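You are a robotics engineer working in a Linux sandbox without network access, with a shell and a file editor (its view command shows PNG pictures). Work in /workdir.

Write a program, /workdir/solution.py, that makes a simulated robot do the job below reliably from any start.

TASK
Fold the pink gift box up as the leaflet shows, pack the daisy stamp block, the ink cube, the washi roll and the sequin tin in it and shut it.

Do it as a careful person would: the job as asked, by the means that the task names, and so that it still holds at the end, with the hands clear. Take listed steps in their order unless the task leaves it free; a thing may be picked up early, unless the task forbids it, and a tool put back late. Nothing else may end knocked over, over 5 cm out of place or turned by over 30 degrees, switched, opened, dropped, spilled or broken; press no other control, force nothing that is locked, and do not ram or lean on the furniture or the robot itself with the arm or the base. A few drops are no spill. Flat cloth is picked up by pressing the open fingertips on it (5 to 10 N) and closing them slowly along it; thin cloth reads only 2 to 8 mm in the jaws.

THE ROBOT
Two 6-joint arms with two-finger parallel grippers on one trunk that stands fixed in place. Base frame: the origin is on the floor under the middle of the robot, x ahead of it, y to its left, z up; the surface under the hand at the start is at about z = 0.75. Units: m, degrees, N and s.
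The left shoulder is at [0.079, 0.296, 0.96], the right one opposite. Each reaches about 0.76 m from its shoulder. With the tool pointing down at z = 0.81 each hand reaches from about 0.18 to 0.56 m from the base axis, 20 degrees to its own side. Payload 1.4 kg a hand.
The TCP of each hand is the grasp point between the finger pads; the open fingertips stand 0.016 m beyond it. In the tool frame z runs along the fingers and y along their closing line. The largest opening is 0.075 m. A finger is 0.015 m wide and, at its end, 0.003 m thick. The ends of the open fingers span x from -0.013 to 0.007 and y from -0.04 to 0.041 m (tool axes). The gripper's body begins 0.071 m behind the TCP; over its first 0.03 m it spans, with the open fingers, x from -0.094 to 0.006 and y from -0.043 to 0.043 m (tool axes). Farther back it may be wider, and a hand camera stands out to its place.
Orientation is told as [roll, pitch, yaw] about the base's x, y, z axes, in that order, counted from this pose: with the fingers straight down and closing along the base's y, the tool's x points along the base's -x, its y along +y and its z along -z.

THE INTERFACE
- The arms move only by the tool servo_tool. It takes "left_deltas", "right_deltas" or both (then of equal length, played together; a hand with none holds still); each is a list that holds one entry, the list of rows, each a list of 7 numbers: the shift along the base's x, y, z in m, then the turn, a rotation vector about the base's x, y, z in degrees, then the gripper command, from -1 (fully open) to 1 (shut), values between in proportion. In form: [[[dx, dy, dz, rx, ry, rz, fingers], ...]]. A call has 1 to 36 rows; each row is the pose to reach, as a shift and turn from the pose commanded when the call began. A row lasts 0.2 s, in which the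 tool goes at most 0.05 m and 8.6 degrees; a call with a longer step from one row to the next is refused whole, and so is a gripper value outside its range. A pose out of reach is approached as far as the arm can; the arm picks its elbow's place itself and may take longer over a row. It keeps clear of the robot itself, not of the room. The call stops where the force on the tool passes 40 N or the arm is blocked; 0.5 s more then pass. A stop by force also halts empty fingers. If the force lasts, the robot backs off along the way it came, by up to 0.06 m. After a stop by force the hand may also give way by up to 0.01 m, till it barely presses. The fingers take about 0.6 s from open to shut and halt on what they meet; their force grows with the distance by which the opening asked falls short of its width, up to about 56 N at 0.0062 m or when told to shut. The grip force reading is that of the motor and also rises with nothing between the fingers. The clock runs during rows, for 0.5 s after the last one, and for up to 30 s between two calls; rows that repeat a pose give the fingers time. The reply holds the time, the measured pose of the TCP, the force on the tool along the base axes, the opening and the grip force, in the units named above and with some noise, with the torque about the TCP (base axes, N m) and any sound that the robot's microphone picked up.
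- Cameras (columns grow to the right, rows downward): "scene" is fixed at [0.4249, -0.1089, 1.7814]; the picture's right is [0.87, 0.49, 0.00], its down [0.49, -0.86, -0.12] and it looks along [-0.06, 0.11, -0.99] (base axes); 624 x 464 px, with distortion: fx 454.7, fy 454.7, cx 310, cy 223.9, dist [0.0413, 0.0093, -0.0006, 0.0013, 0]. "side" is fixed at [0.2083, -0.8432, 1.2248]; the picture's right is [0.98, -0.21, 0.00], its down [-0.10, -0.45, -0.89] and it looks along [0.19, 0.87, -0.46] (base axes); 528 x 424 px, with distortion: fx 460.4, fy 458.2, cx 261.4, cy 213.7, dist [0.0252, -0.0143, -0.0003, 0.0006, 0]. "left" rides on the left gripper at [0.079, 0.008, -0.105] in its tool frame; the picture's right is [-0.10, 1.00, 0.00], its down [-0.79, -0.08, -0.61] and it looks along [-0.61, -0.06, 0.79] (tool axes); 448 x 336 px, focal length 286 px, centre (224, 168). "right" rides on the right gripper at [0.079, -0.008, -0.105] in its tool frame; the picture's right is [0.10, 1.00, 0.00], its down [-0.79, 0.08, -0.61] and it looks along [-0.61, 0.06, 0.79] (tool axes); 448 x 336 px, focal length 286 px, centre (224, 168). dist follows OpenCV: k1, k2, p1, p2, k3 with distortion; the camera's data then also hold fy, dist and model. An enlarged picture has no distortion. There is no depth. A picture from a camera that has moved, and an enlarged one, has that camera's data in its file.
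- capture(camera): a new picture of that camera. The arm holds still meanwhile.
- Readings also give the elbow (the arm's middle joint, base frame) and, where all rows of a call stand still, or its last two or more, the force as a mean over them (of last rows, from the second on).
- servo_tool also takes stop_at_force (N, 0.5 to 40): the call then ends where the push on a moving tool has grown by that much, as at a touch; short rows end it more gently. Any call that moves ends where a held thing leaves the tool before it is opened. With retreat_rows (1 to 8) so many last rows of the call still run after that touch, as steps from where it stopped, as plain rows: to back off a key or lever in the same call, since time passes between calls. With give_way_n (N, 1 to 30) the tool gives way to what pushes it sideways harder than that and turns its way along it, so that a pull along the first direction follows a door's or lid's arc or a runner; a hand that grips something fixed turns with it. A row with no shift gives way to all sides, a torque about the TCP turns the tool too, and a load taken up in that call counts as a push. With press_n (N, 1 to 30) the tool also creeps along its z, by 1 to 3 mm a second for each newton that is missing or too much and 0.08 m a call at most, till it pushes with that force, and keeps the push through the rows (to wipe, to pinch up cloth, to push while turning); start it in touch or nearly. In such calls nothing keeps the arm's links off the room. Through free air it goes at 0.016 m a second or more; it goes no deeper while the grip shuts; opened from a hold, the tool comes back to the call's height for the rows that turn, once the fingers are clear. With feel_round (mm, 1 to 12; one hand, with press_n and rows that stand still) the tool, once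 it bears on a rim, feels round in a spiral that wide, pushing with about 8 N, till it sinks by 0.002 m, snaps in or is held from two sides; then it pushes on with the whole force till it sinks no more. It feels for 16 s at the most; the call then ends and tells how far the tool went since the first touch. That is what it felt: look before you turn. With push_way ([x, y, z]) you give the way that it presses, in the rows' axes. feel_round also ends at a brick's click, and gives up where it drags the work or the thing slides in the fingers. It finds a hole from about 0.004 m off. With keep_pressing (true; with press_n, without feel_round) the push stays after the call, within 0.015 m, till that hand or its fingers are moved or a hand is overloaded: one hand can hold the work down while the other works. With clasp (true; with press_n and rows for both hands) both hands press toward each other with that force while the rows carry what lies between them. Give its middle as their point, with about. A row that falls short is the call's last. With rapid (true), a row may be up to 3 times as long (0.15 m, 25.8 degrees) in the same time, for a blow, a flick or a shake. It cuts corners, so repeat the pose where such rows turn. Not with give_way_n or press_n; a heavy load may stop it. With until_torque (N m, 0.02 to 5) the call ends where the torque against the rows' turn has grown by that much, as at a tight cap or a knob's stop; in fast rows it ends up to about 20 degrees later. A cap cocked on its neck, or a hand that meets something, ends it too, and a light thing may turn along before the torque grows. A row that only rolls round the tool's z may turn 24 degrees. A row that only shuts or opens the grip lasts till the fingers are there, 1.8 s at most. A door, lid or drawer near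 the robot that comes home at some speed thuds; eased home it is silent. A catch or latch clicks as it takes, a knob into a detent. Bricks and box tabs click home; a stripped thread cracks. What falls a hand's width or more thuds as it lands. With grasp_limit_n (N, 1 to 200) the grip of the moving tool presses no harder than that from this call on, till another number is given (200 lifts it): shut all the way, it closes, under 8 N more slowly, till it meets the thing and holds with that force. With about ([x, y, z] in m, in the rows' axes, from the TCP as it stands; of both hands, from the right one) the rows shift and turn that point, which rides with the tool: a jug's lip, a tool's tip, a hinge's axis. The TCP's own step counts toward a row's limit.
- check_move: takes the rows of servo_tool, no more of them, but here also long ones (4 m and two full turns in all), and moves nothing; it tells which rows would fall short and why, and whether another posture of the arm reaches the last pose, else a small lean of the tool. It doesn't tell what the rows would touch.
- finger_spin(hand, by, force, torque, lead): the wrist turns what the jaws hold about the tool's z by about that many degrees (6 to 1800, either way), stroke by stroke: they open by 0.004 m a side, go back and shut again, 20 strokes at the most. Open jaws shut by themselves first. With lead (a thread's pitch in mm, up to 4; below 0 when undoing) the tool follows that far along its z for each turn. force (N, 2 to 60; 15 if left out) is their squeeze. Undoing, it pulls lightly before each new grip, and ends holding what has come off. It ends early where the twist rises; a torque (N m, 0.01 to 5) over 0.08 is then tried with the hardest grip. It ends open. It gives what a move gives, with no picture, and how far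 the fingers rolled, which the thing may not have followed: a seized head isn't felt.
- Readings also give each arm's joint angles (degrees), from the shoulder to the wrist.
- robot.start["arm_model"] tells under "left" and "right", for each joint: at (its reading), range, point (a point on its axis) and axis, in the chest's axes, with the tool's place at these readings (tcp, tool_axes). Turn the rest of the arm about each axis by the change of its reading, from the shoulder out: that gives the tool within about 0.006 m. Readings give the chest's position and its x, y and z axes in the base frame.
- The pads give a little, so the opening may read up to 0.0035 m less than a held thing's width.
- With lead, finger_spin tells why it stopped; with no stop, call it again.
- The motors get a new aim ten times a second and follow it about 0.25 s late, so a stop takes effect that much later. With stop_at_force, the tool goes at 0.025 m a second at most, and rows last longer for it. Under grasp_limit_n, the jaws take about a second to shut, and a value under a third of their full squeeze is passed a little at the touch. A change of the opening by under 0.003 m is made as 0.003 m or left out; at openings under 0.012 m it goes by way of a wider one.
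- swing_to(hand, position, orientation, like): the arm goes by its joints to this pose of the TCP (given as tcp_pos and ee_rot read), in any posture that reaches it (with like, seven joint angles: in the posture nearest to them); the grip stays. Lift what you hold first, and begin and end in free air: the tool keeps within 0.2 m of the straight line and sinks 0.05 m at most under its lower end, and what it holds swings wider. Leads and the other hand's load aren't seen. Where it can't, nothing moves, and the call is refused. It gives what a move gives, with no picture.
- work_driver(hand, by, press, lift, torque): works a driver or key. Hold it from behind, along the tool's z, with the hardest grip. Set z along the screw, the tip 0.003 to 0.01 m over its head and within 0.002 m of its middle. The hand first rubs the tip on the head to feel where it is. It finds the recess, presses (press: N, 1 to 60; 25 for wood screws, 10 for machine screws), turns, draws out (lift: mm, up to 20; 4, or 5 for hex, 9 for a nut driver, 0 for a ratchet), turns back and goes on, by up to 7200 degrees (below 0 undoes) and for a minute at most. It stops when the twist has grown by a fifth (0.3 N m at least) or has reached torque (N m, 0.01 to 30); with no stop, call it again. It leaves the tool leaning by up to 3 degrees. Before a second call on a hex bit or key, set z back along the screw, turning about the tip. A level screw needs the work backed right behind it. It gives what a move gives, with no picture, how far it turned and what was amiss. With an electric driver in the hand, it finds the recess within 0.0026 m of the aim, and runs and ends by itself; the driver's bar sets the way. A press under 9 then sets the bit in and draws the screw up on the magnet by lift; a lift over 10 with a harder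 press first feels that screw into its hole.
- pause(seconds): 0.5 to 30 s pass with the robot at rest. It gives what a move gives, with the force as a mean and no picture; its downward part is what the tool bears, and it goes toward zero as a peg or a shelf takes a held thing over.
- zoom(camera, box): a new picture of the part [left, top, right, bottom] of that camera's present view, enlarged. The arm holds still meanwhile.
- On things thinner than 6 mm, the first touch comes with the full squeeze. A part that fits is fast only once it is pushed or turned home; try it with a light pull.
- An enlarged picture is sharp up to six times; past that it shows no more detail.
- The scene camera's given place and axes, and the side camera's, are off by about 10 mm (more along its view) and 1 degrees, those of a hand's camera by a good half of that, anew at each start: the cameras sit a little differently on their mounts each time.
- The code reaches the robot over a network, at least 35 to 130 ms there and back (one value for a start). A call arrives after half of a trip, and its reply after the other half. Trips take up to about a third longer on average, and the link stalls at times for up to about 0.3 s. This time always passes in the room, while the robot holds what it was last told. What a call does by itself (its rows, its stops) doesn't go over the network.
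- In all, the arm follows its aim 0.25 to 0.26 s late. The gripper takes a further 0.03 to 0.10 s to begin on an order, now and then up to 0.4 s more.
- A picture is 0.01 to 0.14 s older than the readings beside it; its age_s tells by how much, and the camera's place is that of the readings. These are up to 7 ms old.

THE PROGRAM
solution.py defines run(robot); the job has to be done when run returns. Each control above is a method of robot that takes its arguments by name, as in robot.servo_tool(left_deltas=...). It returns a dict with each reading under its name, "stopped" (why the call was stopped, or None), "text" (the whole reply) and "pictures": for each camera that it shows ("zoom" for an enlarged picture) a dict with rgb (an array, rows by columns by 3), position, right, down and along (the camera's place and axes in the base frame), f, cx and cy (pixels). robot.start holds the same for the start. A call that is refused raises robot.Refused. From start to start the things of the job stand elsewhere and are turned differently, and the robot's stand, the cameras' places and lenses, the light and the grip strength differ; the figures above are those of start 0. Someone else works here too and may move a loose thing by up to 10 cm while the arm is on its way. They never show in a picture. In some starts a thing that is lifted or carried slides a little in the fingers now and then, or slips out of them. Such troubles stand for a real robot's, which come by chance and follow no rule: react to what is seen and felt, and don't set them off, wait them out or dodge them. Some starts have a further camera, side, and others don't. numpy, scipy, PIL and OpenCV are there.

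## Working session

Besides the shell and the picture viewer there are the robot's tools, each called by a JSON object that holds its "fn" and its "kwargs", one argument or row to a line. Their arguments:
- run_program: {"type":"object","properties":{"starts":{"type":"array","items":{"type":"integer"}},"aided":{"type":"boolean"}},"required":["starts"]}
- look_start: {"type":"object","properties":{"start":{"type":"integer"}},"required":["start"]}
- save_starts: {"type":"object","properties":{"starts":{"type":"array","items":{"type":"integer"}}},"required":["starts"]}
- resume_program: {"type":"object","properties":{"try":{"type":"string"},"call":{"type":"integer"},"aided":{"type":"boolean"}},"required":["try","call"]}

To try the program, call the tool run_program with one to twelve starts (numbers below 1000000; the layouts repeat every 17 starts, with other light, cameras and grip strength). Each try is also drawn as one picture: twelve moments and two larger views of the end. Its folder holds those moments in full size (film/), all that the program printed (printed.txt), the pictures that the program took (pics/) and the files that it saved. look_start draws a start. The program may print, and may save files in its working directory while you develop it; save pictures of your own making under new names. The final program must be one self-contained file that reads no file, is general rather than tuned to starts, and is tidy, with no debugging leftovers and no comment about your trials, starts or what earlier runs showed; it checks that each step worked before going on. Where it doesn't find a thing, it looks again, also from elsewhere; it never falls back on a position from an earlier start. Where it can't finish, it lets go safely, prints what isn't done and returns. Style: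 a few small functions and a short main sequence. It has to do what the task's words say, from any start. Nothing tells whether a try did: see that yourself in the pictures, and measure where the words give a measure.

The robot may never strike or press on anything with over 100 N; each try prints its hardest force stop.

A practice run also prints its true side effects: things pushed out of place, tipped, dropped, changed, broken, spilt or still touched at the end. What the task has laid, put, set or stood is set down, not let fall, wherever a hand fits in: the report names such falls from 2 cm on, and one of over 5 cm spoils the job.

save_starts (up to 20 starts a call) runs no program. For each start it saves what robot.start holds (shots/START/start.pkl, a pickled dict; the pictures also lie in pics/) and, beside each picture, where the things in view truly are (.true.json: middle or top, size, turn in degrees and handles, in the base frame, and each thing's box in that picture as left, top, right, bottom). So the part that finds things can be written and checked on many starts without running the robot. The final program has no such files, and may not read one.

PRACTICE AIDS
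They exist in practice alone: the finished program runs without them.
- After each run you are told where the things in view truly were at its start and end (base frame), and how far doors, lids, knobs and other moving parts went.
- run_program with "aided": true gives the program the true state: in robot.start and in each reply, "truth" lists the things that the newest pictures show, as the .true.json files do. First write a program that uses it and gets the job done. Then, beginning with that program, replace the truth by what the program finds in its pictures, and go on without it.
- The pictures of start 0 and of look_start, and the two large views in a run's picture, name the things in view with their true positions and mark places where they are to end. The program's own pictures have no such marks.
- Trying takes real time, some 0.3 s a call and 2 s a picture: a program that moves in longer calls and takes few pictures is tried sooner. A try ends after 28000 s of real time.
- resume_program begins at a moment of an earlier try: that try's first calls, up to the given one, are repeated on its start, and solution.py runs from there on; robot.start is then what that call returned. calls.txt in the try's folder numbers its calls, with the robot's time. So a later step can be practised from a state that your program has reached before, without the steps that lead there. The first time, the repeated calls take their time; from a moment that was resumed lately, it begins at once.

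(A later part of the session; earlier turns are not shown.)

```bash
cd /workdir && diff -r src src_final_v4; for s in 180; do sed -n '/== done 2/,$p' runs/140_start$s/log.txt | cut -c1-230 | head -150; done
```

```text
diff -r src/b_arm.py src_final_v4/b_arm.py
194,195c194
<         self.command = poses[done]
<         self.clicked = self.other.clicked = self.clicked or "click" in text
---
>         self.command, self.clicked = poses[done], self.clicked or "click" in text
diff -r src/e_steps.py src_final_v4/e_steps.py
430c430
<     arm.finger, arm.q = 1, arm.joints()
---
>     arm.finger, arm.q, arm.clicked = 1, arm.joints(), False
449d448
<         if CHEAT == 2 and not hasattr(arm, 'tested'): arm.tested = 1; arm.go((-20, 88, 24), push=-5 * Z, grip=grip, rows=3); show(None, arm, 'abort'); raise Stuck('test')  #dev
473,474c472,473
<         """A wall may also stand because it is wedged; only the click tells that its tabs are home."""
<         return bench.left.clicked and bench.angles["front"] > 60
---
>         front, inner = bench.angles["front"], bench.angles["inner"]
>         return front > 60 if bench.left.clicked else min(front, inner) > 80
554c553
<     if CHEAT == 1 and spot[0] > 0 and spot[1] < 0 and not hasattr(bench, 'tested'): bench.tested = 1; log('TEST nearer'); carry(bench, bench.right, pose(20 * Y) @ bench.place)  #dev
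---
>     if CHEAT and spot[0] > 0 and spot[1] < 0 and not hasattr(bench, 'tested'): bench.tested = 1; log('TEST nearer'); carry(bench, bench.right, pose(20 * Y) @ bench.place)  #dev
774c773
<         bench.robot.pause(seconds=30)
---
>         bench.robot.pause(seconds=15)
== done 2 fold_ears call 268 sim 661 real 783
roll r [ 16 -28   5] e [-2 -4  3] F [-1 -1 27] Ty-0.3 o54/0 box [0 0 1 0 0] 
  look#20 [ 377. -214.] -10.7 sc 186 off [ 0 -1  1  0  0] top 1(0.4) #cam 
roll r [ 16 -28   5] e [-3 -3  4] F [ 0 -1 27] Ty-0.3 o52/0 box [ 0 -2  1  0  0] inner:-1 top:2
  look#21 [ 378. -215.] -10.7 sc 195 off [ 0 -1  1  0  0] top 1(1.9) #cam 
roll r [  7 -27   7] e [-11  -3   5] F [-5  0 24] Ty-0.2 o54/4 box [1 1 1 0 0] inner:14 top:48
  look#22 [ 376. -220.] -10.4 sc 179 off [ 0 -1  1  0  0] top 21(20.4) #cam 
hold r [-29 -38   7] e [-7  3  2] F [ 1  0 31] Ty-0.2 o5/0 box [ 0 -1  0  0  0] top:20
felt 41 [-20.8 196.9   6.6] [-3.1  6.4  7.4]
under l [-20 176   4] e [ 0 11 -3] F [-3  6  4] Ty-0.0 o0/16 box [ 0 -1  0  0  0] inner:2
0 l [-16 162  20] e [4 1 5] F [-1  3  0] Ty0.0 o0/16 box [ 0 -1  0  0  0] front:5 inner:8 top:35
45 l [-23 127  66] e [-3 -3  3] F [0 3 0] Ty-0.1 o0/15 box [ 0 -1  0  0  0] front:45
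90 l [-19  72  77] e [ 1 -3  3] F [-2  3  2] Ty0.0 o50/0 box [ 0 -1  0  0  0] ffe:89 front:88 inner:7 nfe:89 top:34
(149, [0, -2, -5]) l [-18  58  71] e [ 2 -1  1] F [0 3 6] Ty0.0 o54/2 box [ 0 -1  0  0  0] ffe:92 front:91 inner:11 nfe:92 top:51
(181, [-2, -2, -6]) l [-17  51  54] e [ 3 -1  2] F [1 4 7] Ty0.0 o45/2 box [ 0 -1  0  0  0] ffe:96 fs:88 inner:13 nfe:96 ns:88 top:83
(213, [-2, -2, -5]) l [-23  50  32] e [-3 -5 -4] F [0 2 4] Ty0.0 o36/1 box [ 0 -1  0  0  0] ffe:92 fs:91 inner:30 nfe:92 ns:91 top:98
upright l [-24  85  19] e [-4 -3 -5] F [1 1 3] Ty0.1 o30/4 box [ 0 -1  0  0  0] ffe:91 inner:49 nfe:90
low l [-23  86   5] e [-3 -2 -3] F [-1  3 15] Ty0.0 o31/0 box [ 0 -1  0  0  0] inner:58
squeezed l [-22  84   6] e [-2 -4  1] F [ 0 -1  4] Ty-0.2 o15/25 box [ 0 -1  0  0  0] fs:88 front:89 inner:100 ns:88 top:72
gripped l [-15  86  40] e [ 5 -2 10] F [ 2 -3  4] Ty0.2 o10/22 box [ 0 -1  0  0  0] front:90 inner:103 top:70
abort l [-16  85  37] e [ 4 -3 13] F [-1  1 12] Ty0.1 o10/21 box [ 0 -1  0  0  0] 
MISHAP the front wall did not lock |  test ['click_tabs']
  elsewhere? [-12.5 -60.    0.    0.    0.   -4. ]
  look#23 [ 376. -219.] -10.1 sc 140 off [0 0 1 0 0] front 54(?) top 47(?) inner 67(?) #cam 
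hold r [-26 -37   9] e [-3  2  3] F [ 1 -1 30] Ty-0.3 o5/0 box [0 0 0 0 0] ffe:88 fs:86 front:52 inner:58 nfe:86 ns:87 top:56
again l [-18  95  33] e [ 2  7 -5] F [-2  4  2] Ty0.0 o40/1 box [0 0 0 0 0] front:76 inner:57 nfe:88
(149, [0, -3, -3]) l [-29  59  58] e [ -9   1 -12] F [ 1  0 -2] Ty-0.0 o53/0 box [0 0 0 0 0] front:54 nfe:86
TEXT ['stopped in row 2 (left hand): the held thing left the tool; the commanded pose is now the measured one']
(181, [1, -2, -2]) l [-26  57  41] e [ -6   5 -11] F [-3  5  1] Ty0.0 o47/10 box [0 1 0 0 0] ffe:92 fs:88 front:56 inner:71 nfe:90 ns:88 top:48
(213, [2, -3, -2]) l [-26  57  29] e [-6  2 -7] F [-5  7  2] Ty-0.0 o43/23 box [0 0 0 0 0] ffe:103 fs:92 front:68 inner:107 nfe:103 ns:92 top:14
upright l [-25  84  20] e [-5 -4 -4] F [-3  6  4] Ty0.1 o43/23 box [0 0 0 0 0] front:81 inner:114 top:6
low l [-24  83  18] e [-4 -5 11] F [-1  2 17] Ty0.2 o43/23 box [0 0 0 0 0] front:82
low l [-24  82  18] e [-4 -6 12] F [-1  1 23] Ty0.0 o43/23 box [0 0 0 0 0] 
low l [-24  82  15] e [-4 -6  9] F [-1  1 28] Ty-0.1 o43/22 box [0 0 0 0 0] front:83
squeezed l [-20  76  19] e [  0 -12   4] F [ 2 -4  5] Ty0.2 o42/29 box [0 0 0 0 0] inner:115 nfe:96 ns:90 top:4
gripped l [-20  78  20] e [  0 -10 -10] F [ 4 -6 -2] Ty0.4 o42/27 box [0 0 0 0 0] ffe:89 fs:88 front:81 nfe:89 ns:88 top:6
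drawn l [-21  77  18] e [ -1 -11  -6] F [ 1 -3  9] Ty0.1 o42/26 box [0 0 0 0 0] 
drawn l [-21  75   5] e [ -1 -13 -14] F [ 0 -3 14] Ty0.0 o35/22 box [0 1 0 0 0] fs:88 front:86 inner:112 ns:88 top:27
squeezed l [-20  77   6] e [  0 -12   0] F [ 2 -6  3] Ty0.4 o34/29 box [0 1 0 0 0] inner:117 top:22
gripped l [-21  78   8] e [ -1 -10 -22] F [ 4 -6 -6] Ty-0.1 o34/25 box [-1  0  1  0  0] inner:120 top:20
squeezed l [-21  78   6] e [ -1 -10  -1] F [ 3 -5  1] Ty0.2 o34/31 box [-1  0  0  0  0] inner:121 top:19
gripped l [-21  79   7] e [ -1  -9 -23] F [ 3 -7 -8] Ty0.1 o33/26 box [-1  1  1  0  0] 
TEXT ['stopped in row 2 (left hand): the held thing left the tool; the commanded pose is now the measured one']
squeezed l [-21  89  11] e [-1  1  0] F [ 2 -3  3] Ty-0.1 o8/35 box [-1  1  0  0  0] ffe:90 front:90 inner:119 nfe:90 top:60
TEXT ['stopped in row 7 (right hand): the force on the tool passed its limit at 40 N (the readings are from after the stop); the commanded pose is now the measured one']
MISHAP the front wall did not lock |  the left arm was held up ['click_tabs', 'go', 'play']
  look#24 [ 378. -212.] -11.3 sc 175 off [0 0 1 0 0] front 50(?) top 51(?) inner 57(?) #cam 
hold r [-28 -36   7] e [-7  3  1] F [ 0 -3 33] Ty-0.3 o3/0 box [0 0 0 0 0] ffe:88 fs:86 front:52 inner:72 nfe:86 ns:87 top:32
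again l [-18  94  33] e [ 2  5 -5] F [-1  4  0] Ty-0.0 o38/1 box [0 0 0 0 0] front:78 nfe:88
(149, [0, -3, -3]) l [-28  60  58] e [ -8   1 -12] F [ 1  0 -1] Ty0.0 o52/0 box [0 0 0 0 0] front:56 inner:76 nfe:86 top:35
(181, [1, -2, -2]) l [-25  58  41] e [ -5   6 -11] F [-3  3  2] Ty0.0 o46/7 box [0 0 0 0 0] ffe:89 front:54 inner:86 nfe:88 top:32
(213, [2, -3, -2]) l [-25  57  29] e [-5  3 -8] F [-3  4  1] Ty0.1 o42/21 box [0 0 0 0 0] ffe:101 fs:92 front:68 inner:113 nfe:100 ns:91 top:7
upright l [-25  84  19] e [-5 -4 -5] F [-4  5  2] Ty-0.1 o42/24 box [0 0 0 0 0] ffe:102 front:80 inner:116 nfe:89 ns:88 top:4
low l [-23  83  18] e [-3 -5 11] F [-2  1 17] Ty0.0 o42/22 box [0 0 0 0 0] front:82
low l [-23  81  17] e [-3 -7 12] F [-2  2 23] Ty-0.1 o42/22 box [0 0 0 0 0] 
low l [-24  82  12] e [-4 -6  7] F [-3  1 28] Ty-0.2 o42/20 box [0 0 0 0 0] front:83
squeezed l [-20  75  18] e [  0 -13   6] F [ 0 -4  4] Ty-0.0 o41/29 box [0 0 0 0 0] inner:118 top:3
gripped l [-20  76  19] e [  0 -12 -11] F [ 5 -5 -3] Ty0.4 o41/28 box [0 0 0 0 0] ffe:100 inner:118
drawn l [-21  75  17] e [ -1 -13  -7] F [ 1 -2  8] Ty-0.1 o41/28 box [0 0 0 0 0] 
drawn l [-20  74  16] e [  0 -14  -3] F [-1 -2 16] Ty0.0 o41/27 box [0 0 0 0 0] 
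drawn l [-22  74  14] e [ -2 -14   0] F [-1 -1 21] Ty-0.2 o41/25 box [0 0 0 0 0] 
squeezed l [-20  76  16] e [  0 -12   2] F [ 2 -5  3] Ty0.1 o40/31 box [0 0 0 0 0] ffe:98 inner:120
gripped l [-20  77  17] e [  0 -11 -13] F [ 3 -6 -5] Ty0.1 o40/28 box [0 0 0 0 0] ffe:89 fs:88
drawn l [-21  75  15] e [ -1 -13  -9] F [ 1 -2  6] Ty-0.2 o40/26 box [0 0 0 0 0] 
drawn l [-21  76   5] e [ -1 -12 -14] F [ 0 -3 12] Ty-0.1 o35/21 box [0 0 0 0 0] fs:90 front:85 inner:115 ns:90 top:23
squeezed l [-20  77   6] e [  0 -11   0] F [ 3 -6  1] Ty0.2 o34/29 box [0 0 0 0 0] inner:119 top:19
gripped l [-21  78   7] e [ -1 -10 -23] F [ 4 -7 -9] Ty0.0 o34/25 box [0 1 0 0 0] inner:122 top:17
squeezed l [-21  77   5] e [ -1 -11   0] F [ 1 -4  0] Ty0.1 o33/31 box [0 1 0 0 0] front:86 inner:123
gripped l [-22  79   7] e [ -2  -9 -23] F [ 5 -5 -7] Ty-0.1 o33/26 box [-1  1  1  1  0] top:16
squeezed l [-22  78   5] e [ -2 -10  -1] F [ 2 -5  1] Ty0.3 o33/32 box [-2  2  0  1  0] inner:125 top:15
gripped l [-22  79   8] e [ -2  -9 -22] F [ 3 -5 -8] Ty-0.1 o33/24 box [-2  2  1  1  0] 
squeezed l [-22  79   5] e [-2 -9  0] F [ 3 -5  0] Ty0.3 o33/31 box [-2  2  0  1  0] 
gripped l [-23  80   7] e [ -3  -8 -23] F [ 4 -5 -7] Ty-0.1 o33/24 box [-2  3  1  1  0] 
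  look#25 [ 376. -209.] -10.8 sc 123 off [0 0 1 0 0] front 50(?) top 48(?) inner 60(?) #cam 
hold r [-29 -37   7] e [-7  3  2] F [ 1 -2 33] Ty-0.2 o4/0 box [0 0 0 0 0] ffe:88 fs:86 front:52 inner:75 nfe:86 ns:87 top:30
again l [-19  94  33] e [ 1  6 -5] F [0 4 1] Ty-0.0 o38/1 box [0 0 0 0 0] front:78 nfe:88
(149, [0, -3, -3]) l [-28  59  59] e [ -8   1 -11] F [ 1  0 -1] Ty0.0 o52/0 box [0 0 0 0 0] front:57 inner:78 nfe:87 top:32
(181, [1, -2, -2]) l [-24  58  40] e [ -4   6 -12] F [-3  4  2] Ty0.0 o46/6 box [0 0 0 0 0] front:54 inner:88 top:28
(213, [1, -3, -2]) l [-24  58  29] e [-4  3 -8] F [-4  4  1] Ty0.1 o43/22 box [0 0 0 0 0] ffe:99 fs:89 front:67 inner:112 nfe:97 ns:89 top:5
upright l [-24  87  18] e [-4 -1 -6] F [-3  6  2] Ty0.2 o44/28 box [0 0 0 0 0] ffe:108 fs:92 front:77 nfe:107 ns:92
low l [-23  85  17] e [-3 -3 11] F [-1  2 19] Ty0.4 o44/27 box [0 0 0 0 0] front:78 nfe:88 ns:87
low l [-22  84  17] e [-2 -4 12] F [-1  2 23] Ty0.2 o44/27 box [0 0 0 0 0] 
low l [-24  85  13] e [-4 -3  8] F [-2  2 27] Ty0.0 o44/27 box [0 0 0 0 0] 
squeezed l [-20  78  19] e [  0 -10   6] F [ 1 -3  2] Ty-0.0 o44/30 box [0 0 0 0 0] 
gripped l [-20  80  20] e [  0  -8 -10] F [ 5 -5 -4] Ty0.4 o44/27 box [0 0 0 0 0] ffe:107
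drawn l [-20  78  18] e [  0 -10  -6] F [ 2 -4 10] Ty0.2 o44/27 box [0 0 0 0 0] top:6
drawn l [-20  77  18] e [  0 -11  -1] F [ 0 -3 17] Ty0.1 o44/27 box [0 0 0 0 0] 
drawn l [-21  78  16] e [ -1 -10   2] F [-1 -1 22] Ty-0.2 o43/27 box [0 0 0 0 0] 
drawn l [-21  77  15] e [ -1 -11   5] F [ 0 -1 27] Ty-0.0 o43/27 box [0 0 0 0 0] 
squeezed l [-19  79  18] e [ 1 -9  2] F [ 3 -5  2] Ty0.2 o43/32 box [0 0 0 0 0] ffe:105
gripped l [-19  80  19] e [  1  -8 -11] F [ 2 -4 -4] Ty0.0 o43/27 box [0 0 0 0 0] ffe:88 fs:87
drawn l [-19  78  17] e [  1 -10  -7] F [ 1 -3  9] Ty0.0 o43/26 box [0 0 0 0 0] 
drawn l [-20  77  11] e [  0 -11  -8] F [-1 -2 12] Ty-0.2 o40/24 box [0 0 0 0 0] fs:90 front:80 inner:119 ns:90
squeezed l [-19  78  11] e [  1 -10   0] F [ 2 -4  2] Ty0.1 o40/30 box [0 0 0 0 0] front:81 inner:122 top:5
gripped l [-19  79  13] e [  1  -9 -17] F [ 4 -5 -6] Ty-0.0 o40/27 box [0 0 0 0 0] 
squeezed l [-19  78  11] e [  1 -10   1] F [ 2 -5  0] Ty-0.0 o39/32 box [0 1 0 0 0] inner:123
gripped l [-19  79  12] e [  1  -9 -18] F [ 5 -6 -6] Ty0.3 o39/27 box [0 1 0 0 0] 
squeezed l [-19  78  11] e [  1 -10   1] F [ 2 -4  1] Ty-0.0 o39/31 box [0 1 0 0 0] top:4
gripped l [-19  79  12] e [  1  -9 -18] F [ 5 -6 -6] Ty0.2 o39/27 box [0 1 0 0 0] 
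squeezed l [-19  78  10] e [  1 -10   1] F [ 2 -5  2] Ty-0.1 o39/31 box [0 1 0 0 0] front:82 inner:124
gripped l [-19  79  12] e [  1  -9 -18] F [ 5 -5 -6] Ty0.0 o39/27 box [0 1 0 0 0] 
  look#26 [ 376. -207.] -10.9 sc 131 off [0 1 1 0 0] front 49(?) top 42(?) inner 55(?) #cam 
hold r [-28 -36   7] e [-7  2  1] F [ 1 -2 32] Ty-0.2 o3/0 box [0 1 0 0 0] fs:86 front:52 inner:75 nfe:86 ns:87 top:20
again l [-18  94  34] e [ 2  6 -3] F [-1  4  0] Ty0.0 o38/1 box [0 1 0 0 0] front:79 nfe:88 top:30
(149, [0, -3, -4]) l [-25  58  62] e [-5  0 -9] F [ 1  1 -1] Ty-0.1 o52/0 box [0 1 0 0 0] front:63 inner:78 nfe:87 top:33
TEXT ['stopped in row 2 (left hand): the held thing left the tool; the commanded pose is now the measured one']
(181, [1, -3, -2]) l [-26  57  40] e [ -6   5 -12] F [-4  5  2] Ty0.0 o46/7 box [0 1 0 0 0] ffe:91 front:57 inner:90 nfe:90 top:29
(213, [2, -3, -2]) l [-26  58  29] e [-6  3 -8] F [-5  8  2] Ty-0.1 o42/22 box [0 1 0 0 0] ffe:104 fs:92 front:69 inner:117 nfe:103 ns:92 top:3
upright l [-25  84  20] e [-5 -4 -4] F [-5  7  3] Ty-0.1 o42/26 box [0 1 0 0 0] front:82
low l [-24  82  18] e [-4 -6 11] F [ 0  2 18] Ty0.3 o42/26 box [ 0  1  0 -1  0] front:83
low l [-23  81  18] e [-3 -7 12] F [-2  1 23] Ty0.0 o42/25 box [ 0  1  0 -1  0] 
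low l [-25  82  13] e [-5 -6  8] F [-1  1 28] Ty-0.1 o42/24 box [ 0  1  0 -1  0] front:84
squeezed l [-20  75  19] e [  0 -13   5] F [ 2 -4  6] Ty0.2 o42/29 box [ 0  1  0 -1  0] nfe:89 ns:88 top:2
gripped l [-20  77  20] e [  0 -11 -10] F [ 2 -5 -3] Ty0.0 o42/27 box [ 0  1  0 -1  0] ffe:101 inner:118 top:3
drawn l [-20  76  18] e [  0 -12  -6] F [ 2 -2 10] Ty0.0 o42/27 box [ 0  1  0 -1  0] front:83
drawn l [-21  75  17] e [ -1 -13  -2] F [-1 -2 16] Ty-0.1 o41/25 box [ 0  1  0 -1  0] 
drawn l [-22  75  15] e [ -2 -13   1] F [-3 -1 21] Ty-0.3 o41/24 box [ 0  1  0 -1  0] 
squeezed l [-20  76  17] e [  0 -12   2] F [ 1 -4  4] Ty0.1 o40/30 box [ 0  1  0 -1  0] ffe:99 front:84 inner:121
gripped l [-20  77  17] e [  0 -11 -13] F [ 3 -5 -4] Ty-0.1 o40/27 box [ 0  1  0 -1  0] ffe:89 fs:87
drawn l [-20  76  15] e [  0 -12  -9] F [ 1 -3  8] Ty-0.0 o40/25 box [ 0  1  0 -1  0] inner:122
squeezed l [-20  77  12] e [  0 -11   1] F [ 1 -5  3] Ty0.1 o37/28 box [ 0  1  0 -1  0] fs:89 front:85 inner:126 ns:89
gripped l [-20  78  13] e [  0 -10 -17] F [ 5 -6 -4] Ty0.2 o37/27 box [ 0  1  0 -1  0] 
squeezed l [-20  78   9] e [  0 -10  -1] F [ 0 -5  1] Ty-0.1 o35/29 box [ 0  1  0 -1  0] fs:90 inner:131 ns:90
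gripped l [-20  79  11] e [  0  -9 -19] F [ 3 -6 -6] Ty-0.1 o35/28 box [ 0  1  0 -1  0] front:86
squeezed l [-20  78   7] e [  0 -10  -2] F [ 1 -6  3] Ty-0.0 o33/29 box [ 0  2  0 -1  0] front:87 inner:133 top:4
gripped l [-20  80   8] e [  0  -8 -22] F [ 5 -6 -6] Ty0.0 o33/27 box [ 0  2  0 -1  0] inner:132 top:6
squeezed l [-20  79   6] e [ 0 -9 -1] F [ 2 -6  2] Ty0.2 o33/31 box [ 0  2  0 -1  0] 
gripped l [-20  80   8] e [  0  -8 -22] F [ 3 -6 -8] Ty-0.1 o33/25 box [ 0  2  0 -1  0] inner:130 top:8
  look#27 [ 376. -205.] -11.3 sc 132 off [0 0 1 0 0] front 50(?) top 48(?) inner 64(?) #cam 
hold r [-28 -36   7] e [-7  3  2] F [ 1 -2 32] Ty-0.3 o3/0 box [0 0 0 0 0] ffe:88 fs:86 front:52 inner:80 nfe:86 ns:87 top:29
again l [-18  94  34] e [ 2  6 -4] F [-1  5  2] Ty-0.0 o38/1 box [0 0 0 0 0] front:78 nfe:88
(149, [0, -3, -3]) l [-25  59  61] e [-5  1 -9] F [1 1 0] Ty-0.0 o52/0 box [0 0 0 0 0] front:60 nfe:86
(181, [1, -3, -2]) l [-27  58  42] e [ -7   6 -10] F [-5  5  1] Ty0.1 o46/5 box [0 0 0 0 0] ffe:90 front:56 inner:89 nfe:89
(213, [2, -5, -2]) l [-27  59  30] e [-7  4 -6] F [-6  9  1] Ty-0.2 o42/22 box [0 0 0 0 0] ffe:106 fs:92 front:68 inner:119 nfe:106 ns:92 top:1
upright l [-25  86  21] e [-5 -2 -3] F [-2  6  3] Ty0.3 o43/28 box [1 0 0 0 0] front:79 inner:114 top:4
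low l [-24  83  21] e [-4 -5 11] F [-1  2 17] Ty0.4 o43/29 box [1 0 0 0 0] 
low l [-25  84  19] e [-5 -4 11] F [-1  2 24] Ty0.2 o43/28 box [1 0 0 0 0] front:80
low l [-25  83  16] e [-5 -5  8] F [-1  2 28] Ty0.1 o43/28 box [1 0 0 0 0] 
squeezed l [-21  77  22] e [ -1 -11   6] F [ 1 -3  4] Ty-0.0 o43/30 box [1 0 0 0 0] nfe:89 ns:87
gripped l [-21  78  23] e [ -1 -10  -7] F [ 2 -4 -4] Ty0.0 o43/27 box [1 0 0 0 0] inner:115
drawn l [-21  76  21] e [ -1 -12  -3] F [ 0 -1 11] Ty0.1 o43/28 box [1 0 0 0 0] ffe:105
drawn l [-21  75  20] e [ -1 -13   1] F [-1 -2 17] Ty-0.1 o43/26 box [1 0 0 0 0] 
drawn l [-22  75  19] e [ -2 -13   5] F [-2 -1 24] Ty-0.1 o43/26 box [1 0 0 0 0] 
drawn l [-23  75  15] e [ -3 -13   5] F [-3  0 26] Ty-0.1 o42/24 box [1 0 0 0 0] front:82
squeezed l [-20  76  21] e [  0 -12   2] F [ 1 -3  2] Ty0.0 o42/31 box [1 0 0 0 0] ffe:104 inner:117 top:2
gripped l [-21  77  21] e [ -1 -11  -9] F [ 2 -5 -3] Ty0.1 o42/27 box [1 1 0 0 0] ffe:103
drawn l [-21  76  20] e [ -1 -12  -4] F [ 1 -3 13] Ty0.1 o42/27 box [1 1 0 0 0] 
drawn l [-21  75  19] e [ -1 -13   0] F [-1 -1 17] Ty-0.0 o42/27 box [1 1 0 0 0] 
drawn l [-22  75  17] e [ -2 -13   3] F [-2 -1 21] Ty-0.2 o42/26 box [1 1 0 0 0] 
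drawn l [-22  74  15] e [ -2 -14   5] F [-2 -1 27] Ty-0.3 o42/24 box [1 1 0 0 0] front:83
```

```bash
cd /workdir && cat src/b_arm.py
```

```text
# ---------------------------------------------------------------- the arms

JOINTS = [0, 1, 3, 4, 5, 6]
STIFFNESS = np.radians([80, 80, 80, 10, 10, 10]) * 1000  # N mm per degree
FRICTION = np.array([0.37, 0.31, 0.33, 0.8, 0.85, 0.9])  # degrees that a joint trails
FRICTION_PER_LEVER = np.array([0, 2.33, 2.3, 5, 5, 0]) / 1000
SAG_PER_LEVER = np.array([0, 2.5, 0, 9, 13, 0]) / 1000
FLEX = np.array([0.06, 0.05, 0.05, 0.9, 1, 0.9]) / 1000  # degrees per N mm that the readings miss
BACKLASH = 0.11
MOST_LEAD = 30  # degrees by which a push may turn the commanded pose
# Spread of what is calibrated: joint zeros, joint gains, arm base, camera mount.
ERROR_SPREAD = np.r_[[1.5] * 3, [4] * 3, [0.5] * 6, [20] * 3, [1.5] * 3, [0.5] * 6]
TIPS = pose(16 * Z)
HAND = [(6, -43, -75), (6, 43, -75), (-97, -43, -75), (-97, 43, -75), (79, 0, -105)]
TRUNK = 188  # the hand has to stay ahead of this x
PARKED = np.array([-50, 10, 90, 75, 90, 0])


def in_short_steps(last, rows):
    steps = []
    for goal, fingers in rows:
        step = between(last, goal)
        n = int(max(norm(step[:3]) / 48, norm(step[3:]) / 8.2)) + 1
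        steps += [(advance(last, step * (k + 1) / n), fingers) for k in range(n)]
        last = goal
    return steps


class Arm:
    """A soft arm, steered by where its fingertips truly are.

    Moves are given in `frame`. They lead the point between the fingertips or, with
    finger = 1 or -1, the tip on that side of the tool's y.
    """

    def __init__(self, robot, name):
        self.robot, self.name, self.reply = robot, name, robot.start
        model, chest = robot.start["arm_model"][name], world(robot.start["chest position"])
        self.home, ranges, points, axes = (np.array(model[key])[JOINTS]
                                           for key in ("at", "range", "point", "axis"))
        self.low, self.high = ranges.T
        self.low[2] = 38  # a straighter elbow does not follow its commands
        self.points, self.axes = points * 1000 + chest, axes / norm(axes, axis=1)[:, None]
        tool_axes = Rotation.from_matrix(np.transpose(model["tool_axes"])).as_matrix()
        self.tool = self.command = pose(np.array(model["tcp"]) * 1000 + chest, tool_axes)
        self.mount = self.stated_mount = inv(self.tool) @ stated_pose(robot.start["pictures"][name])
        self.errors, self.frame = np.zeros(len(ERROR_SPREAD)), np.eye(4)
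        self.q, self.way, self.trim = self.home.copy(), np.zeros(6), np.zeros(6)
        self.gap, self.finger, self.push, self.clicked = 75.0, 0, np.zeros(3), False
        self.rows, self.at_rest, self.squeeze, self.adrift, self.other = [], [], 25, False, None

    def chain(self, q):
        """The TCP as the robot reads it, and each joint's place and axis."""
        T, points, axes = np.eye(4), [], []
        for point, axis, angle in zip(self.points, self.axes, q - self.home):
            points.append(apply(T, point))
            axes.append(T[:3, :3] @ axis)
            T = T @ about(point, axis, angle)
        return T @ self.tool, np.array(points), np.array(axes)

    def torques(self, q, point, force):
        T, points, axes = self.chain(q)
        return force @ np.cross(axes, apply(T, point) - points).T

    def true_tool(self, q, way=0, errors=None):
        e = self.errors if errors is None else errors
        slack = SAG_PER_LEVER * self.torques(q, (-44, 0, -120), -Z) - BACKLASH * way
        q = q + slack + e[:6] + e[6:12] * np.radians(q - self.home)
        return pose(400 * X) @ nudge(e[12:18]) @ pose(-400 * X) @ self.chain(q)[0]

    def true_camera(self, q, way, errors):
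        return self.true_tool(q, way, errors) @ nudge(errors[18:]) @ self.mount

    def solve(self, goal, q, true=True):
        """Joint readings that bring the TCP to the goal, and what is then missing."""
        low, high = (self.low + 3, self.high - 3) if true else (self.low - 30, self.high + 30)
        for _ in range(40):
            T, points, axes = self.chain(q)
            miss = between(self.true_tool(q) if true else T, goal) * [1, 1, 1, 2, 2, 2]
            if norm(miss) < 0.03:
                break
            J = np.c_[np.radians(np.cross(axes, T[:3, 3] - points)), 2 * axes].T
            for joint in (2, 5, 3, 0):
                step = np.linalg.solve(J.T @ J + 0.003 * np.eye(6), J.T @ miss)
                if q[joint] == (high if step[joint] > 0 else low)[joint]:
                    J[:, joint] = 0
            step /= max(1, abs(step).max() / 15)
            q = np.clip(q + step, low, high)
        return q, norm(miss)

    def reaches(self, T):
        q, miss = self.solve(T @ inv(TIPS), self.home)
        return miss < 1 and apply(self.chain(q)[0], HAND)[:, 0].min() > TRUNK

    def offset(self, point):
        """How far the hand's body truly is from where it is read, with the fingers at a point."""
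        q = self.solve(pose(point, DOWN), self.home)[0]
        return apply(self.true_tool(q) - self.chain(q)[0], -75 * Z)

    def first_reachable(self, frame, points, turns):
        """The first of the turns in which the fingertips reach all points."""
        for R in turns:
            if all(self.reaches(frame @ pose(at, R)) for at in points):
                return R
        raise Stuck(f"the {self.name} hand cannot reach")

    def heading(self, point):
        return np.degrees(np.arctan2(point[1] - self.points[0, 1], point[0] - self.points[0, 0]))

    def read(self, key):
        return np.array(self.reply[f"{self.name}_{key}"])

    def joints(self):
        R = Rotation.from_euler("xyz", self.read("ee_rot"), degrees=True).as_matrix() @ DOWN
        return self.solve(pose(world(self.read("tcp_pos")), R), self.read("joint angles")[JOINTS], False)[0]

    def opening(self):
        return self.read("opening") * 1000

    def led(self):
        return TIPS @ pose(self.finger * self.gap / 2 * Y)

    def aim(self, q=None):
        return inv(self.frame) @ self.true_tool(self.q if q is None else q) @ self.led()

    def at(self):
        return self.aim(self.joints() - FLEX * self.load())[:3, 3]

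    def levers(self):
        """The joint torques for a push of 1 N along x, y and z."""
        return self.torques(self.q + self.errors[:6], self.led()[:3, 3], np.eye(3))

    def load(self):
        torques = self.push @ self.levers()
        return torques / max(1, norm(torques * (1 / STIFFNESS + FLEX) @ self.chain(self.q)[2]) / MOST_LEAD)

    def queue(self, q, grip=None):
        """Add a row that leads the joints by their friction and by the push that is wanted."""
        self.way = np.clip(self.way + 12 * (q - self.q), -1, 1)
        self.trim *= np.exp(-abs(q - self.q) / 6)
        self.q = q
        lead = self.friction() * self.way + self.trim + self.load() * (1 / STIFFNESS + FLEX)
        goal = self.chain(np.clip(q + lead, self.low + 1, self.high - 1))[0]
        self.rows.append((goal, np.clip(1 - (self.gap if grip is None else grip) / 37.5, -1, 1)))

    def friction(self):
        return FRICTION + FRICTION_PER_LEVER * abs(self.torques(self.q, (-44, 0, -131), -Z))

    def plan(self, at=None, R=None, gap=None, push=None, grip=None, pace=12, rows=1):
        """Queue a straight move; what is left out stays. `grip` is an opening asked short of `gap`."""
        first, gap0, push0 = self.aim(), self.gap, self.push
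        step = between(first, pose(first[:3, 3] if at is None else at, first[:3, :3] if R is None else R))
        gap = gap0 if gap is None else gap
        push = push0 if push is None else self.frame[:3, :3] @ push
        n = int(np.ceil(max(rows, norm(step[:3]) / pace, norm(step[3:]) / min(pace / 2.5, 8),
                            abs(gap - gap0) / min(pace, 20), norm((push - push0) / [1.2, 1.2, 4]))))
        for t in np.arange(1, n + 1) / n:
            self.gap, self.push = gap0 + (gap - gap0) * t, push0 + (push - push0) * t
            q, miss = self.solve(self.frame @ advance(first, step * t) @ inv(self.led()), self.q)
            if miss > 2: log('IK short', self.name, round(miss), q)  #dev
            if miss > 15:
                raise Stuck(f"the {self.name} hand cannot reach")
            self.queue(q, grip)
        return self

    def play(self, squeeze=25):
        """Send the queued rows; go on where card merely slid from the grip."""
        rows, self.rows, self.squeeze, stops = self.rows, [], squeeze, 0
        while rows:
            rows, self.at_rest = in_short_steps(self.command, rows), []
            done, self.at_rest = self.send(rows[:36]), rows[-1:]
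            (goal, fingers), rows, text = rows[done - 1], rows[done:], self.reply["text"]
            if "left the tool" in text and stops < 8:
                step, stops = between(self.command, goal), stops + 1
                rows[:0] = [(advance(self.command, step * (k + 1) / 8), fingers) for k in range(8)]
            elif "would meet" in text and norm(between(self.command, self.at_rest[0][0])) < 40:
                return
            elif "would meet" in text or self.reply["stopped"]:
                self.q, self.push, self.way, self.trim = self.joints(), 0 * Z, np.zeros(6), np.zeros(6)
                self.at_rest = [(self.command, fingers)]
                raise Stuck(f"the {self.name} arm was held up")

    def send(self, rows):
        """Make one call, keep track of the commanded pose and tell how many rows were played."""
        deltas = [np.r_[between(self.command, T) / [1e3, 1e3, 1e3, 1, 1, 1], fingers].tolist() for T, fingers in rows]
        self.reply = self.other.reply = self.robot.servo_tool(**{f"{self.name}_deltas": [deltas]},
                                                              grasp_limit_n=self.squeeze)
        remarks(self.reply)  #dev
        text, poses = self.reply["text"], [self.command, *(T for T, _ in rows)]
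        ended = re.search(r"stopped in row (\d+)|row (\d+): the arm would meet[^;]*; short by ([\d.]+)", text)
        done = int(ended[1] or ended[2]) if ended else len(rows)
        self.command = poses[done]
        self.clicked = self.other.clicked = self.clicked or "click" in text
        self.adrift |= bool(self.reply["stopped"]) or "out of reach" in text
        if self.reply["stopped"]:
            self.recover(poses[done - 1:done + 1])
        elif ended:
            back = between(poses[done], poses[done - 1])
            self.command = advance(poses[done], back * min(1, 1000 * float(ended[3]) / (norm(back[:3]) + 0.1)))
        return done

    def recover(self, step):
        """A stop sets both arms' commands to where they stood; the moving one has run on a little since."""
        first, last = (self.solve(T, self.q, False)[0] for T in step)
        run_on = np.clip(1.25 * (last - first), -self.friction(), self.friction())
        self.command, other, reply = self.chain(self.joints() - run_on)[0], self.other, self.reply
        other.command, other.adrift, other.rows = other.chain(other.joints())[0], True, other.at_rest
        other.play(other.squeeze)
        self.reply = reply

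    def go(self, *args, squeeze=25, **kwargs):
        self.plan(*args, **kwargs).play(squeeze)

    def follow(self, at, R=None, gap=None, more=0, least=-8, most=8):
        """A short move that pushes harder, within limits, as far as the card has kept the fingers from their aim."""
        axes = self.frame[:3, :3]
        levers = axes.T @ self.levers()
        give = np.radians(levers / STIFFNESS) @ levers.T + np.eye(3)
        push = self.push @ axes + more + np.linalg.solve(give, self.aim()[:3, 3] - self.at())
        self.go(at, R, gap, np.clip(push, least, most), rows=2)

    def settle(self, within=1.2):
        """Trim away what friction has left between the aim and the readings."""
        for _ in range(3):
            if norm(self.at() - self.aim()[:3, 3]) < within:
                break
            miss, friction = self.q - self.joints(), self.friction()
            held = friction * self.way + self.trim + miss
            off = abs(miss) > [0.05, 0.05, 0.07, 0.12, 0.15, 0.3]
            self.way = np.where(off, np.sign(miss), self.way)
            trim = np.where(held * self.way > 0.6 * friction, held, 0.85 * friction * self.way)
            self.trim = np.where(off, np.clip(trim - friction * self.way, -friction, friction), self.trim)
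            self.go()

    def swing(self, q, height):
        """Queue a move through free air, joint by joint, that stays above a height."""
        first = self.q
        n = int(abs(q - first).max() / 5) + 2
        for t in np.arange(1, n + 1) / n:
            self.queue(self.raised(first + (q - first) * (0.5 - cos(180 * t) / 2), height))

    def raised(self, q, height):
        T = self.true_tool(q)
        return self.solve(pose(max(0, height - (T @ TIPS)[2, 3]) * Z) @ T, q)[0]

    def rise(self, height):
        """Go up into free air. After a stop the commanded pose is unknown, so it is set anew there."""
        self.push = 0 * Z
        self.swing(self.raised(self.q, height), -50)
        if self.adrift:
            self.play()
            position = self.command[:3, 3] / 1000 + 0.75 * Z
            orientation = Rotation.from_matrix(self.command[:3, :3] @ DOWN).as_euler("xyz", degrees=True)
            with suppress(self.robot.Refused):
                self.reply = self.robot.swing_to(hand=self.name, like=self.read("joint angles").tolist(),
                                                 position=position.tolist(), orientation=orientation.tolist())
                remarks(self.reply)  #dev
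                self.adrift = False

    def travel(self, frame, at, R, gap, finger=0, height=100):
        """Rise, cross over at a safe height and come down to a pose in a new frame."""
        self.rise(height)
        self.frame, self.gap, self.finger = frame, gap, finger
        q, miss = self.solve(frame @ pose(at, R) @ inv(self.led()), self.home)
        if miss > 15:
            raise Stuck(f"the {self.name} hand cannot reach")
        self.swing(self.raised(q, height), height)
        self.plan().go(at, R, rows=2)

    def ease(self):
        """Stop pushing, then stop gripping."""
        if self.push.any():
            self.go(push=0 * Z)
        if self.read("grasp_force") > 3:
            self.go(gap=min(75, self.opening() + 14), rows=3)

    def park(self):
        if abs(self.q - PARKED).max() > 1:
            self.ease()
            self.rise(200)
            self.gap = 75
            self.swing(PARKED, 180)
            self.play()

    def press(self, force):
        """Bear down. Where the robot takes that for a block, a lighter push has to do."""
        for share in 1, 0.8, 0.65:
            with suppress(Stuck):
                self.go(push=-share * force * Z)
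                if self.read("ft_force")[2] < 34:
                    return
        raise Stuck(f"the {self.name} hand could not bear down")

    def touch(self, **grip):
        """Come down until the fingers bear, and take where they stand as the aim."""
        x, y, z = self.aim()[:3, 3]
        for height in np.arange(z - 3, -30, -3):
            self.go((x, y, height), **grip)
            if self.read("ft_force")[2] > 2 and self.at()[2] - self.aim()[2, 3] > 4:
                self.q = self.joints()
                return
        raise Stuck("the fingers found nothing to bear on")
```

```bash
cd /workdir && cat src/dev.py; cat mk.py; ls runs | tail -40; ls runs/139_start180
```

```text
import pickle, time, base64, zlib, traceback
_log = open('log.txt', 'w'); _rows = open('rows.txt', 'w'); _t0 = time.time(); _kept = [0]; _B = []; _ys = {}
np.set_printoptions(linewidth=220, suppress=True, precision=1)
def log(*a, **k): print(*a, file=_log, flush=True, **k)
def keep(kind, **data):
    _kept[0] += 1
    if KEEP: pickle.dump(data, open('%s_%03d.pkl' % (kind, _kept[0]), 'wb'))
def remarks(r):
    extra = [l for l in r['text'].split('\n') if not l.startswith(('time', 'left_', 'right_', 'chest', 'stops so far', 'left joints', 'right joints'))]
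    if extra: log('TEXT', extra)
def short(n): return ''.join(w[0] for w in n.split()) if ' ' in n else n
def true_angles(robot):
    out = {}
    for t in robot.truth:
        if 'now' in t:
            n = t['name'].replace('pink gift box ', '').replace('right', 'near').replace('left', 'far').replace('lid ', '').replace(' wall', '').replace('wall ', '')
            out[n] = t['now']
    return out
def true_box(b):
    t = [t for t in b.robot.truth if t['name'] == 'pink gift box']
    if not t: return None
    T = pose(world(t[0]['centre']) - 1.5 * Z, turn(Z, t[0]['yaw'] - 180))
    if not hasattr(b, 'to_mine'): b.to_mine = b.place @ inv(T)
    d = between(np.eye(4), inv(b.place) @ b.to_mine @ T)
    return np.r_[d[[0, 1, 2, 5]], t[0]['tilt']].round().astype(int)
def cheat(b):
    b.robot.capture(camera='scene')
    b.angles.update({k: v for k, v in true_angles(b.robot).items() if k in b.angles})
    t = [t for t in b.robot.truth if t['name'] == 'pink gift box']
    b.place = b.to_mine @ pose(world(t[0]['centre']) * [1, 1, 0], turn(Z, t[0]['yaw'] - 180)); b.place[2, 3] = 0
    log('cheat', b.place[:2, 3], rotvec(b.place[:3, :3])[2].round(), ' '.join('%s:%.0f' % (short(k), v) for k, v in b.angles.items() if abs(v) > 1))
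def report(b, names, score, x):
    ta = true_angles(b.robot); off = true_box(b)
    log('  look#%d' % _kept[0], b.place[:2, 3].round(), round(rotvec(b.place[:3, :3])[2], 1), 'sc', int(score), 'off', off, ' '.join('%s %.0f(%s)' % (short(n), b.angles[n], ta.get(n, '?')) for n in names), '#cam', x.round(1) if len(x) and (abs(x) / CAMERA_SPREAD[6:6 + len(x)]).max() > 1.5 else '')
    if off is not None:
        if norm(off[:2]) > 6 or abs(off[3]) > 3: log('WRONG place')
        for n in names:
            if abs(ta.get(n, b.angles[n]) - b.angles[n]) > (3 if b.angles[n] > 60 or ta.get(n, 0) > 60 else 7): log('WRONG', n)
def show(b, arm, tag='', half=0, cam='side', at=None):
    b = _B[0]; p = arm.at(); F = arm.frame[:3, :3].T
    if half and PICS:
        c = b.robot.cams.get(cam) or b.robot.cams['scene']; cam = cam if cam in b.robot.cams else 'scene'
        d = apply(inv(stated_pose(c)), apply(arm.frame, p + 10 * Z if at is None else at)); x, y = d[:2] / d[2] * c['f'] + [c['cx'], c['cy']]; w = half / d[2] * c['f']; H, W = c['shape']
        try: b.robot.zoom(camera=cam, box=[int(max(0, x - w)), int(max(0, y - w * H / W)), int(min(W, x + w)), int(min(H, y + w * H / W))]); _kept[0] += 1; cv2.imwrite('s_%03d.png' % _kept[0], cv2.putText(b.robot.last['pictures']['zoom']['rgb'][..., ::-1].copy(), str(tag), (5, 35), 0, 1.2, (0, 255, 255), 2))
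        except b.robot.Refused as e: log(e)
    log(tag, arm.name[0], p.round().astype(int), 'e', (p - arm.aim()[:3, 3]).round().astype(int), 'F', (F @ arm.read('ft_force')).round().astype(int), 'Ty%.1f' % (F @ arm.read('torque'))[1], 'o%.0f/%.0f' % (arm.opening(), arm.read('grasp_force')),
        'box', true_box(b), ' '.join('%s:%.0f' % (short(k), v) for k, v in sorted(true_angles(b.robot).items()) if abs(v - b.robot.shown.get(k, 0)) > 0.9))
    t = {t['name']: t for t in b.robot.truth}
    if 'pink gift box' in t and b.angles['back'] > 15:
        B = pose(world(t['pink gift box']['centre']), turn(Z, t['pink gift box']['yaw'] - 180))
        ys = {n[:3]: apply(inv(B), world(t[n]['centre']))[:2].round() for n in THINGS if n in t}
        ys = {n: v for n, v in ys.items() if abs(v).max() < 90 and norm(v - _ys.get(n, 0)) > 2}
        if ys: _ys.update(ys); log('   cargo', ys)
    b.robot.shown.update({k: v for k, v in true_angles(b.robot).items() if abs(v - b.robot.shown.get(k, 0)) > 0.9})
class Spy:
    def __init__(s, robot):
        s.r = robot; s.start = robot.start; s.Refused = robot.Refused; s.n = 0; s.truth = robot.start.get('truth', []); s.shown = {}
        s.cams = {k: {**{a: b for a, b in v.items() if a != 'rgb'}, 'shape': v['rgb'].shape[:2]} for k, v in robot.start.get('pictures', {}).items()}
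    def __getattr__(s, k):
        def f(**a):
            s.n += 1; prev = s.__dict__.get('last', {}); s.last = getattr(s.r, k)(**a)
            if k == 'servo_tool':
                h = 'left' if 'left_deltas' in a else 'right'
                print(s.n, h, s.last['time'], s.last['stopped'], '\n', np.array(a[h + '_deltas'][0]) * [1e3, 1e3, 1e3, 1, 1, 1, 1], '\n', *[s.last[h + '_' + x] for x in ('tcp_pos', 'ee_rot', 'joint angles', 'ft_force')], file=_rows, flush=True)
            pass; s.truth = s.last.get('truth') or s.truth; s.time = s.last.get('time', s.__dict__.get('time', 0)); return s.last
        return f
def save(b, i):
    arm = lambda a: {**a.__dict__, 'robot': None, 'other': None, 'reply': {k: v for k, v in a.reply.items() if k.startswith(('left', 'right'))}}
    d = {**b.__dict__, 'robot': (b.robot.n, b.robot.cams), 'left': arm(b.left), 'right': arm(b.right), 'scene': {**b.scene, 'rgb': 0 * b.scene['rgb']}}
    open('ck_%d.txt' % i, 'w').write('%d\n' % b.robot.n + base64.b64encode(zlib.compress(pickle.dumps(d))).decode())
def run(robot):
    robot = Spy(robot)
    if STATE:
        now = robot.pause(seconds=0.5)['time']
        d = pickle.loads(zlib.decompress(base64.b64decode(STATE[min(STATE, key=lambda t: abs(t - now))]))); b = Bench.__new__(Bench); b.__dict__.update(d); robot.n, robot.cams = d['robot']; robot.n += 1; b.robot = robot
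        for h in ('left', 'right'): a = Arm.__new__(Arm); a.__dict__.update(d[h]); a.robot = robot; a.low[2] = 38; setattr(b, h, a); a.__dict__.setdefault('at_rest', [(a.command, 1 - a.gap / 37.5)]); a.__dict__.setdefault('squeeze', 25)
        b.left.other, b.right.other = b.right, b.left; b.left.reply = b.right.reply = robot.start if 'left_tcp_pos' in robot.start else b.left.reply
    else: b = Bench(robot)
    _B[:] = [b]
    for i, step in list(enumerate(STEPS.values()))[FIRST:LAST + 1]:
        name = step.__name__
        try: step(b)
        except Exception as e: log('FAILED', name, repr(e), re.sub(r'[ ~^]{6,}', ' ', traceback.format_exc())[-500:] if not isinstance(e, Stuck) else ''); b.let_go(); break
        save(b, i + 1); log('== done', i, name, 'call', robot.n, 'sim', round(robot.time), 'real', round(time.time() - _t0))
#!/usr/bin/env python3
"""mk.py first last [run]  : dev build ; mk.py final"""
import sys,glob,os
src=''.join(open(f).read() for f in sorted(glob.glob('/workdir/src/[a-z]_*.py')))
if sys.argv[1]=='final':
    src=''.join(l for l in src.splitlines(True) if not l.rstrip().endswith('#dev'))
else:
    a,b=int(sys.argv[1]),int(sys.argv[2]); state=''
    if a:
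        import re
        state={}
        for p in sys.argv[3:]:
            d=glob.glob(f'/workdir/runs/{p}*')[0]; n,st=open(f'{d}/ck_{a}.txt').read().split('\n'); print('resume',os.path.basename(d),n)
            state[int(re.search(r'== done %d .* sim (\d+)'%(a-1),open(d+'/log.txt').read())[1])]=st
    src+=f"\nCHEAT={os.environ.get('CHEAT',0)}\nFIRST,LAST,STATE,PICS,KEEP={a},{b},{state!r},{os.environ.get('PICS',1)},{os.environ.get('KEEP',1)}\n"+open('/workdir/src/dev.py').read()
if os.environ.get('EXP'): src+=open('/workdir/exp.py').read()+'\nSTEPS=dict.fromkeys(range(FIRST+1),exp)\n'
compile(src,'solution.py','exec'); open('/workdir/solution.py','w').write(src)
133_start166
133_start167
133_start168
133_start169
133_start170
133_start171
133_start172
133_start173
134_start162
134_start167
134_start173
135_start162
136_start162
137_start162
138_start122
138_start130
138_start133
138_start139
138_start162
138_start167
138_start173
138_start77
139_start174
139_start175
139_start176
139_start177
139_start178
139_start179
139_start180
139_start181
139_start182
139_start183
139_start184
139_start185
140_start130
140_start167
140_start173
140_start180
140_start182
140_start185
calls.txt
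film
film.png
pics
printed.txt
solution.py
```

```bash
cd /workdir && head -5 runs/139_start180/calls.txt | cut -c1-250; grep -n -i "stop\|click" runs/139_start180/calls.txt | cut -c1-260 | head -30; for d in runs/139_start* runs/133_start* ; do echo "$d $(grep -c -i 'stopped' $d/calls.txt)"; done | tr '\n' ';'
```

```text
1 3.6 s servo_tool
2 8.2 s servo_tool
3 8.2 s zoom
4 8.9 s zoom
5 9.0 s zoom
runs/139_start174 0;runs/139_start175 0;runs/139_start176 0;runs/139_start177 0;runs/139_start178 0;runs/139_start179 0;runs/139_start180 0;runs/139_start181 0;runs/139_start182 0;runs/139_start183 0;runs/139_start184 0;runs/139_start185 0;runs/133_start162 0;runs/133_start163 0;runs/133_start164 0;runs/133_start165 0;runs/133_start166 0;runs/133_start167 0;runs/133_start168 0;runs/133_start169 0;runs/133_start170 0;runs/133_start171 0;runs/133_start172 0;runs/133_start173 0;
```

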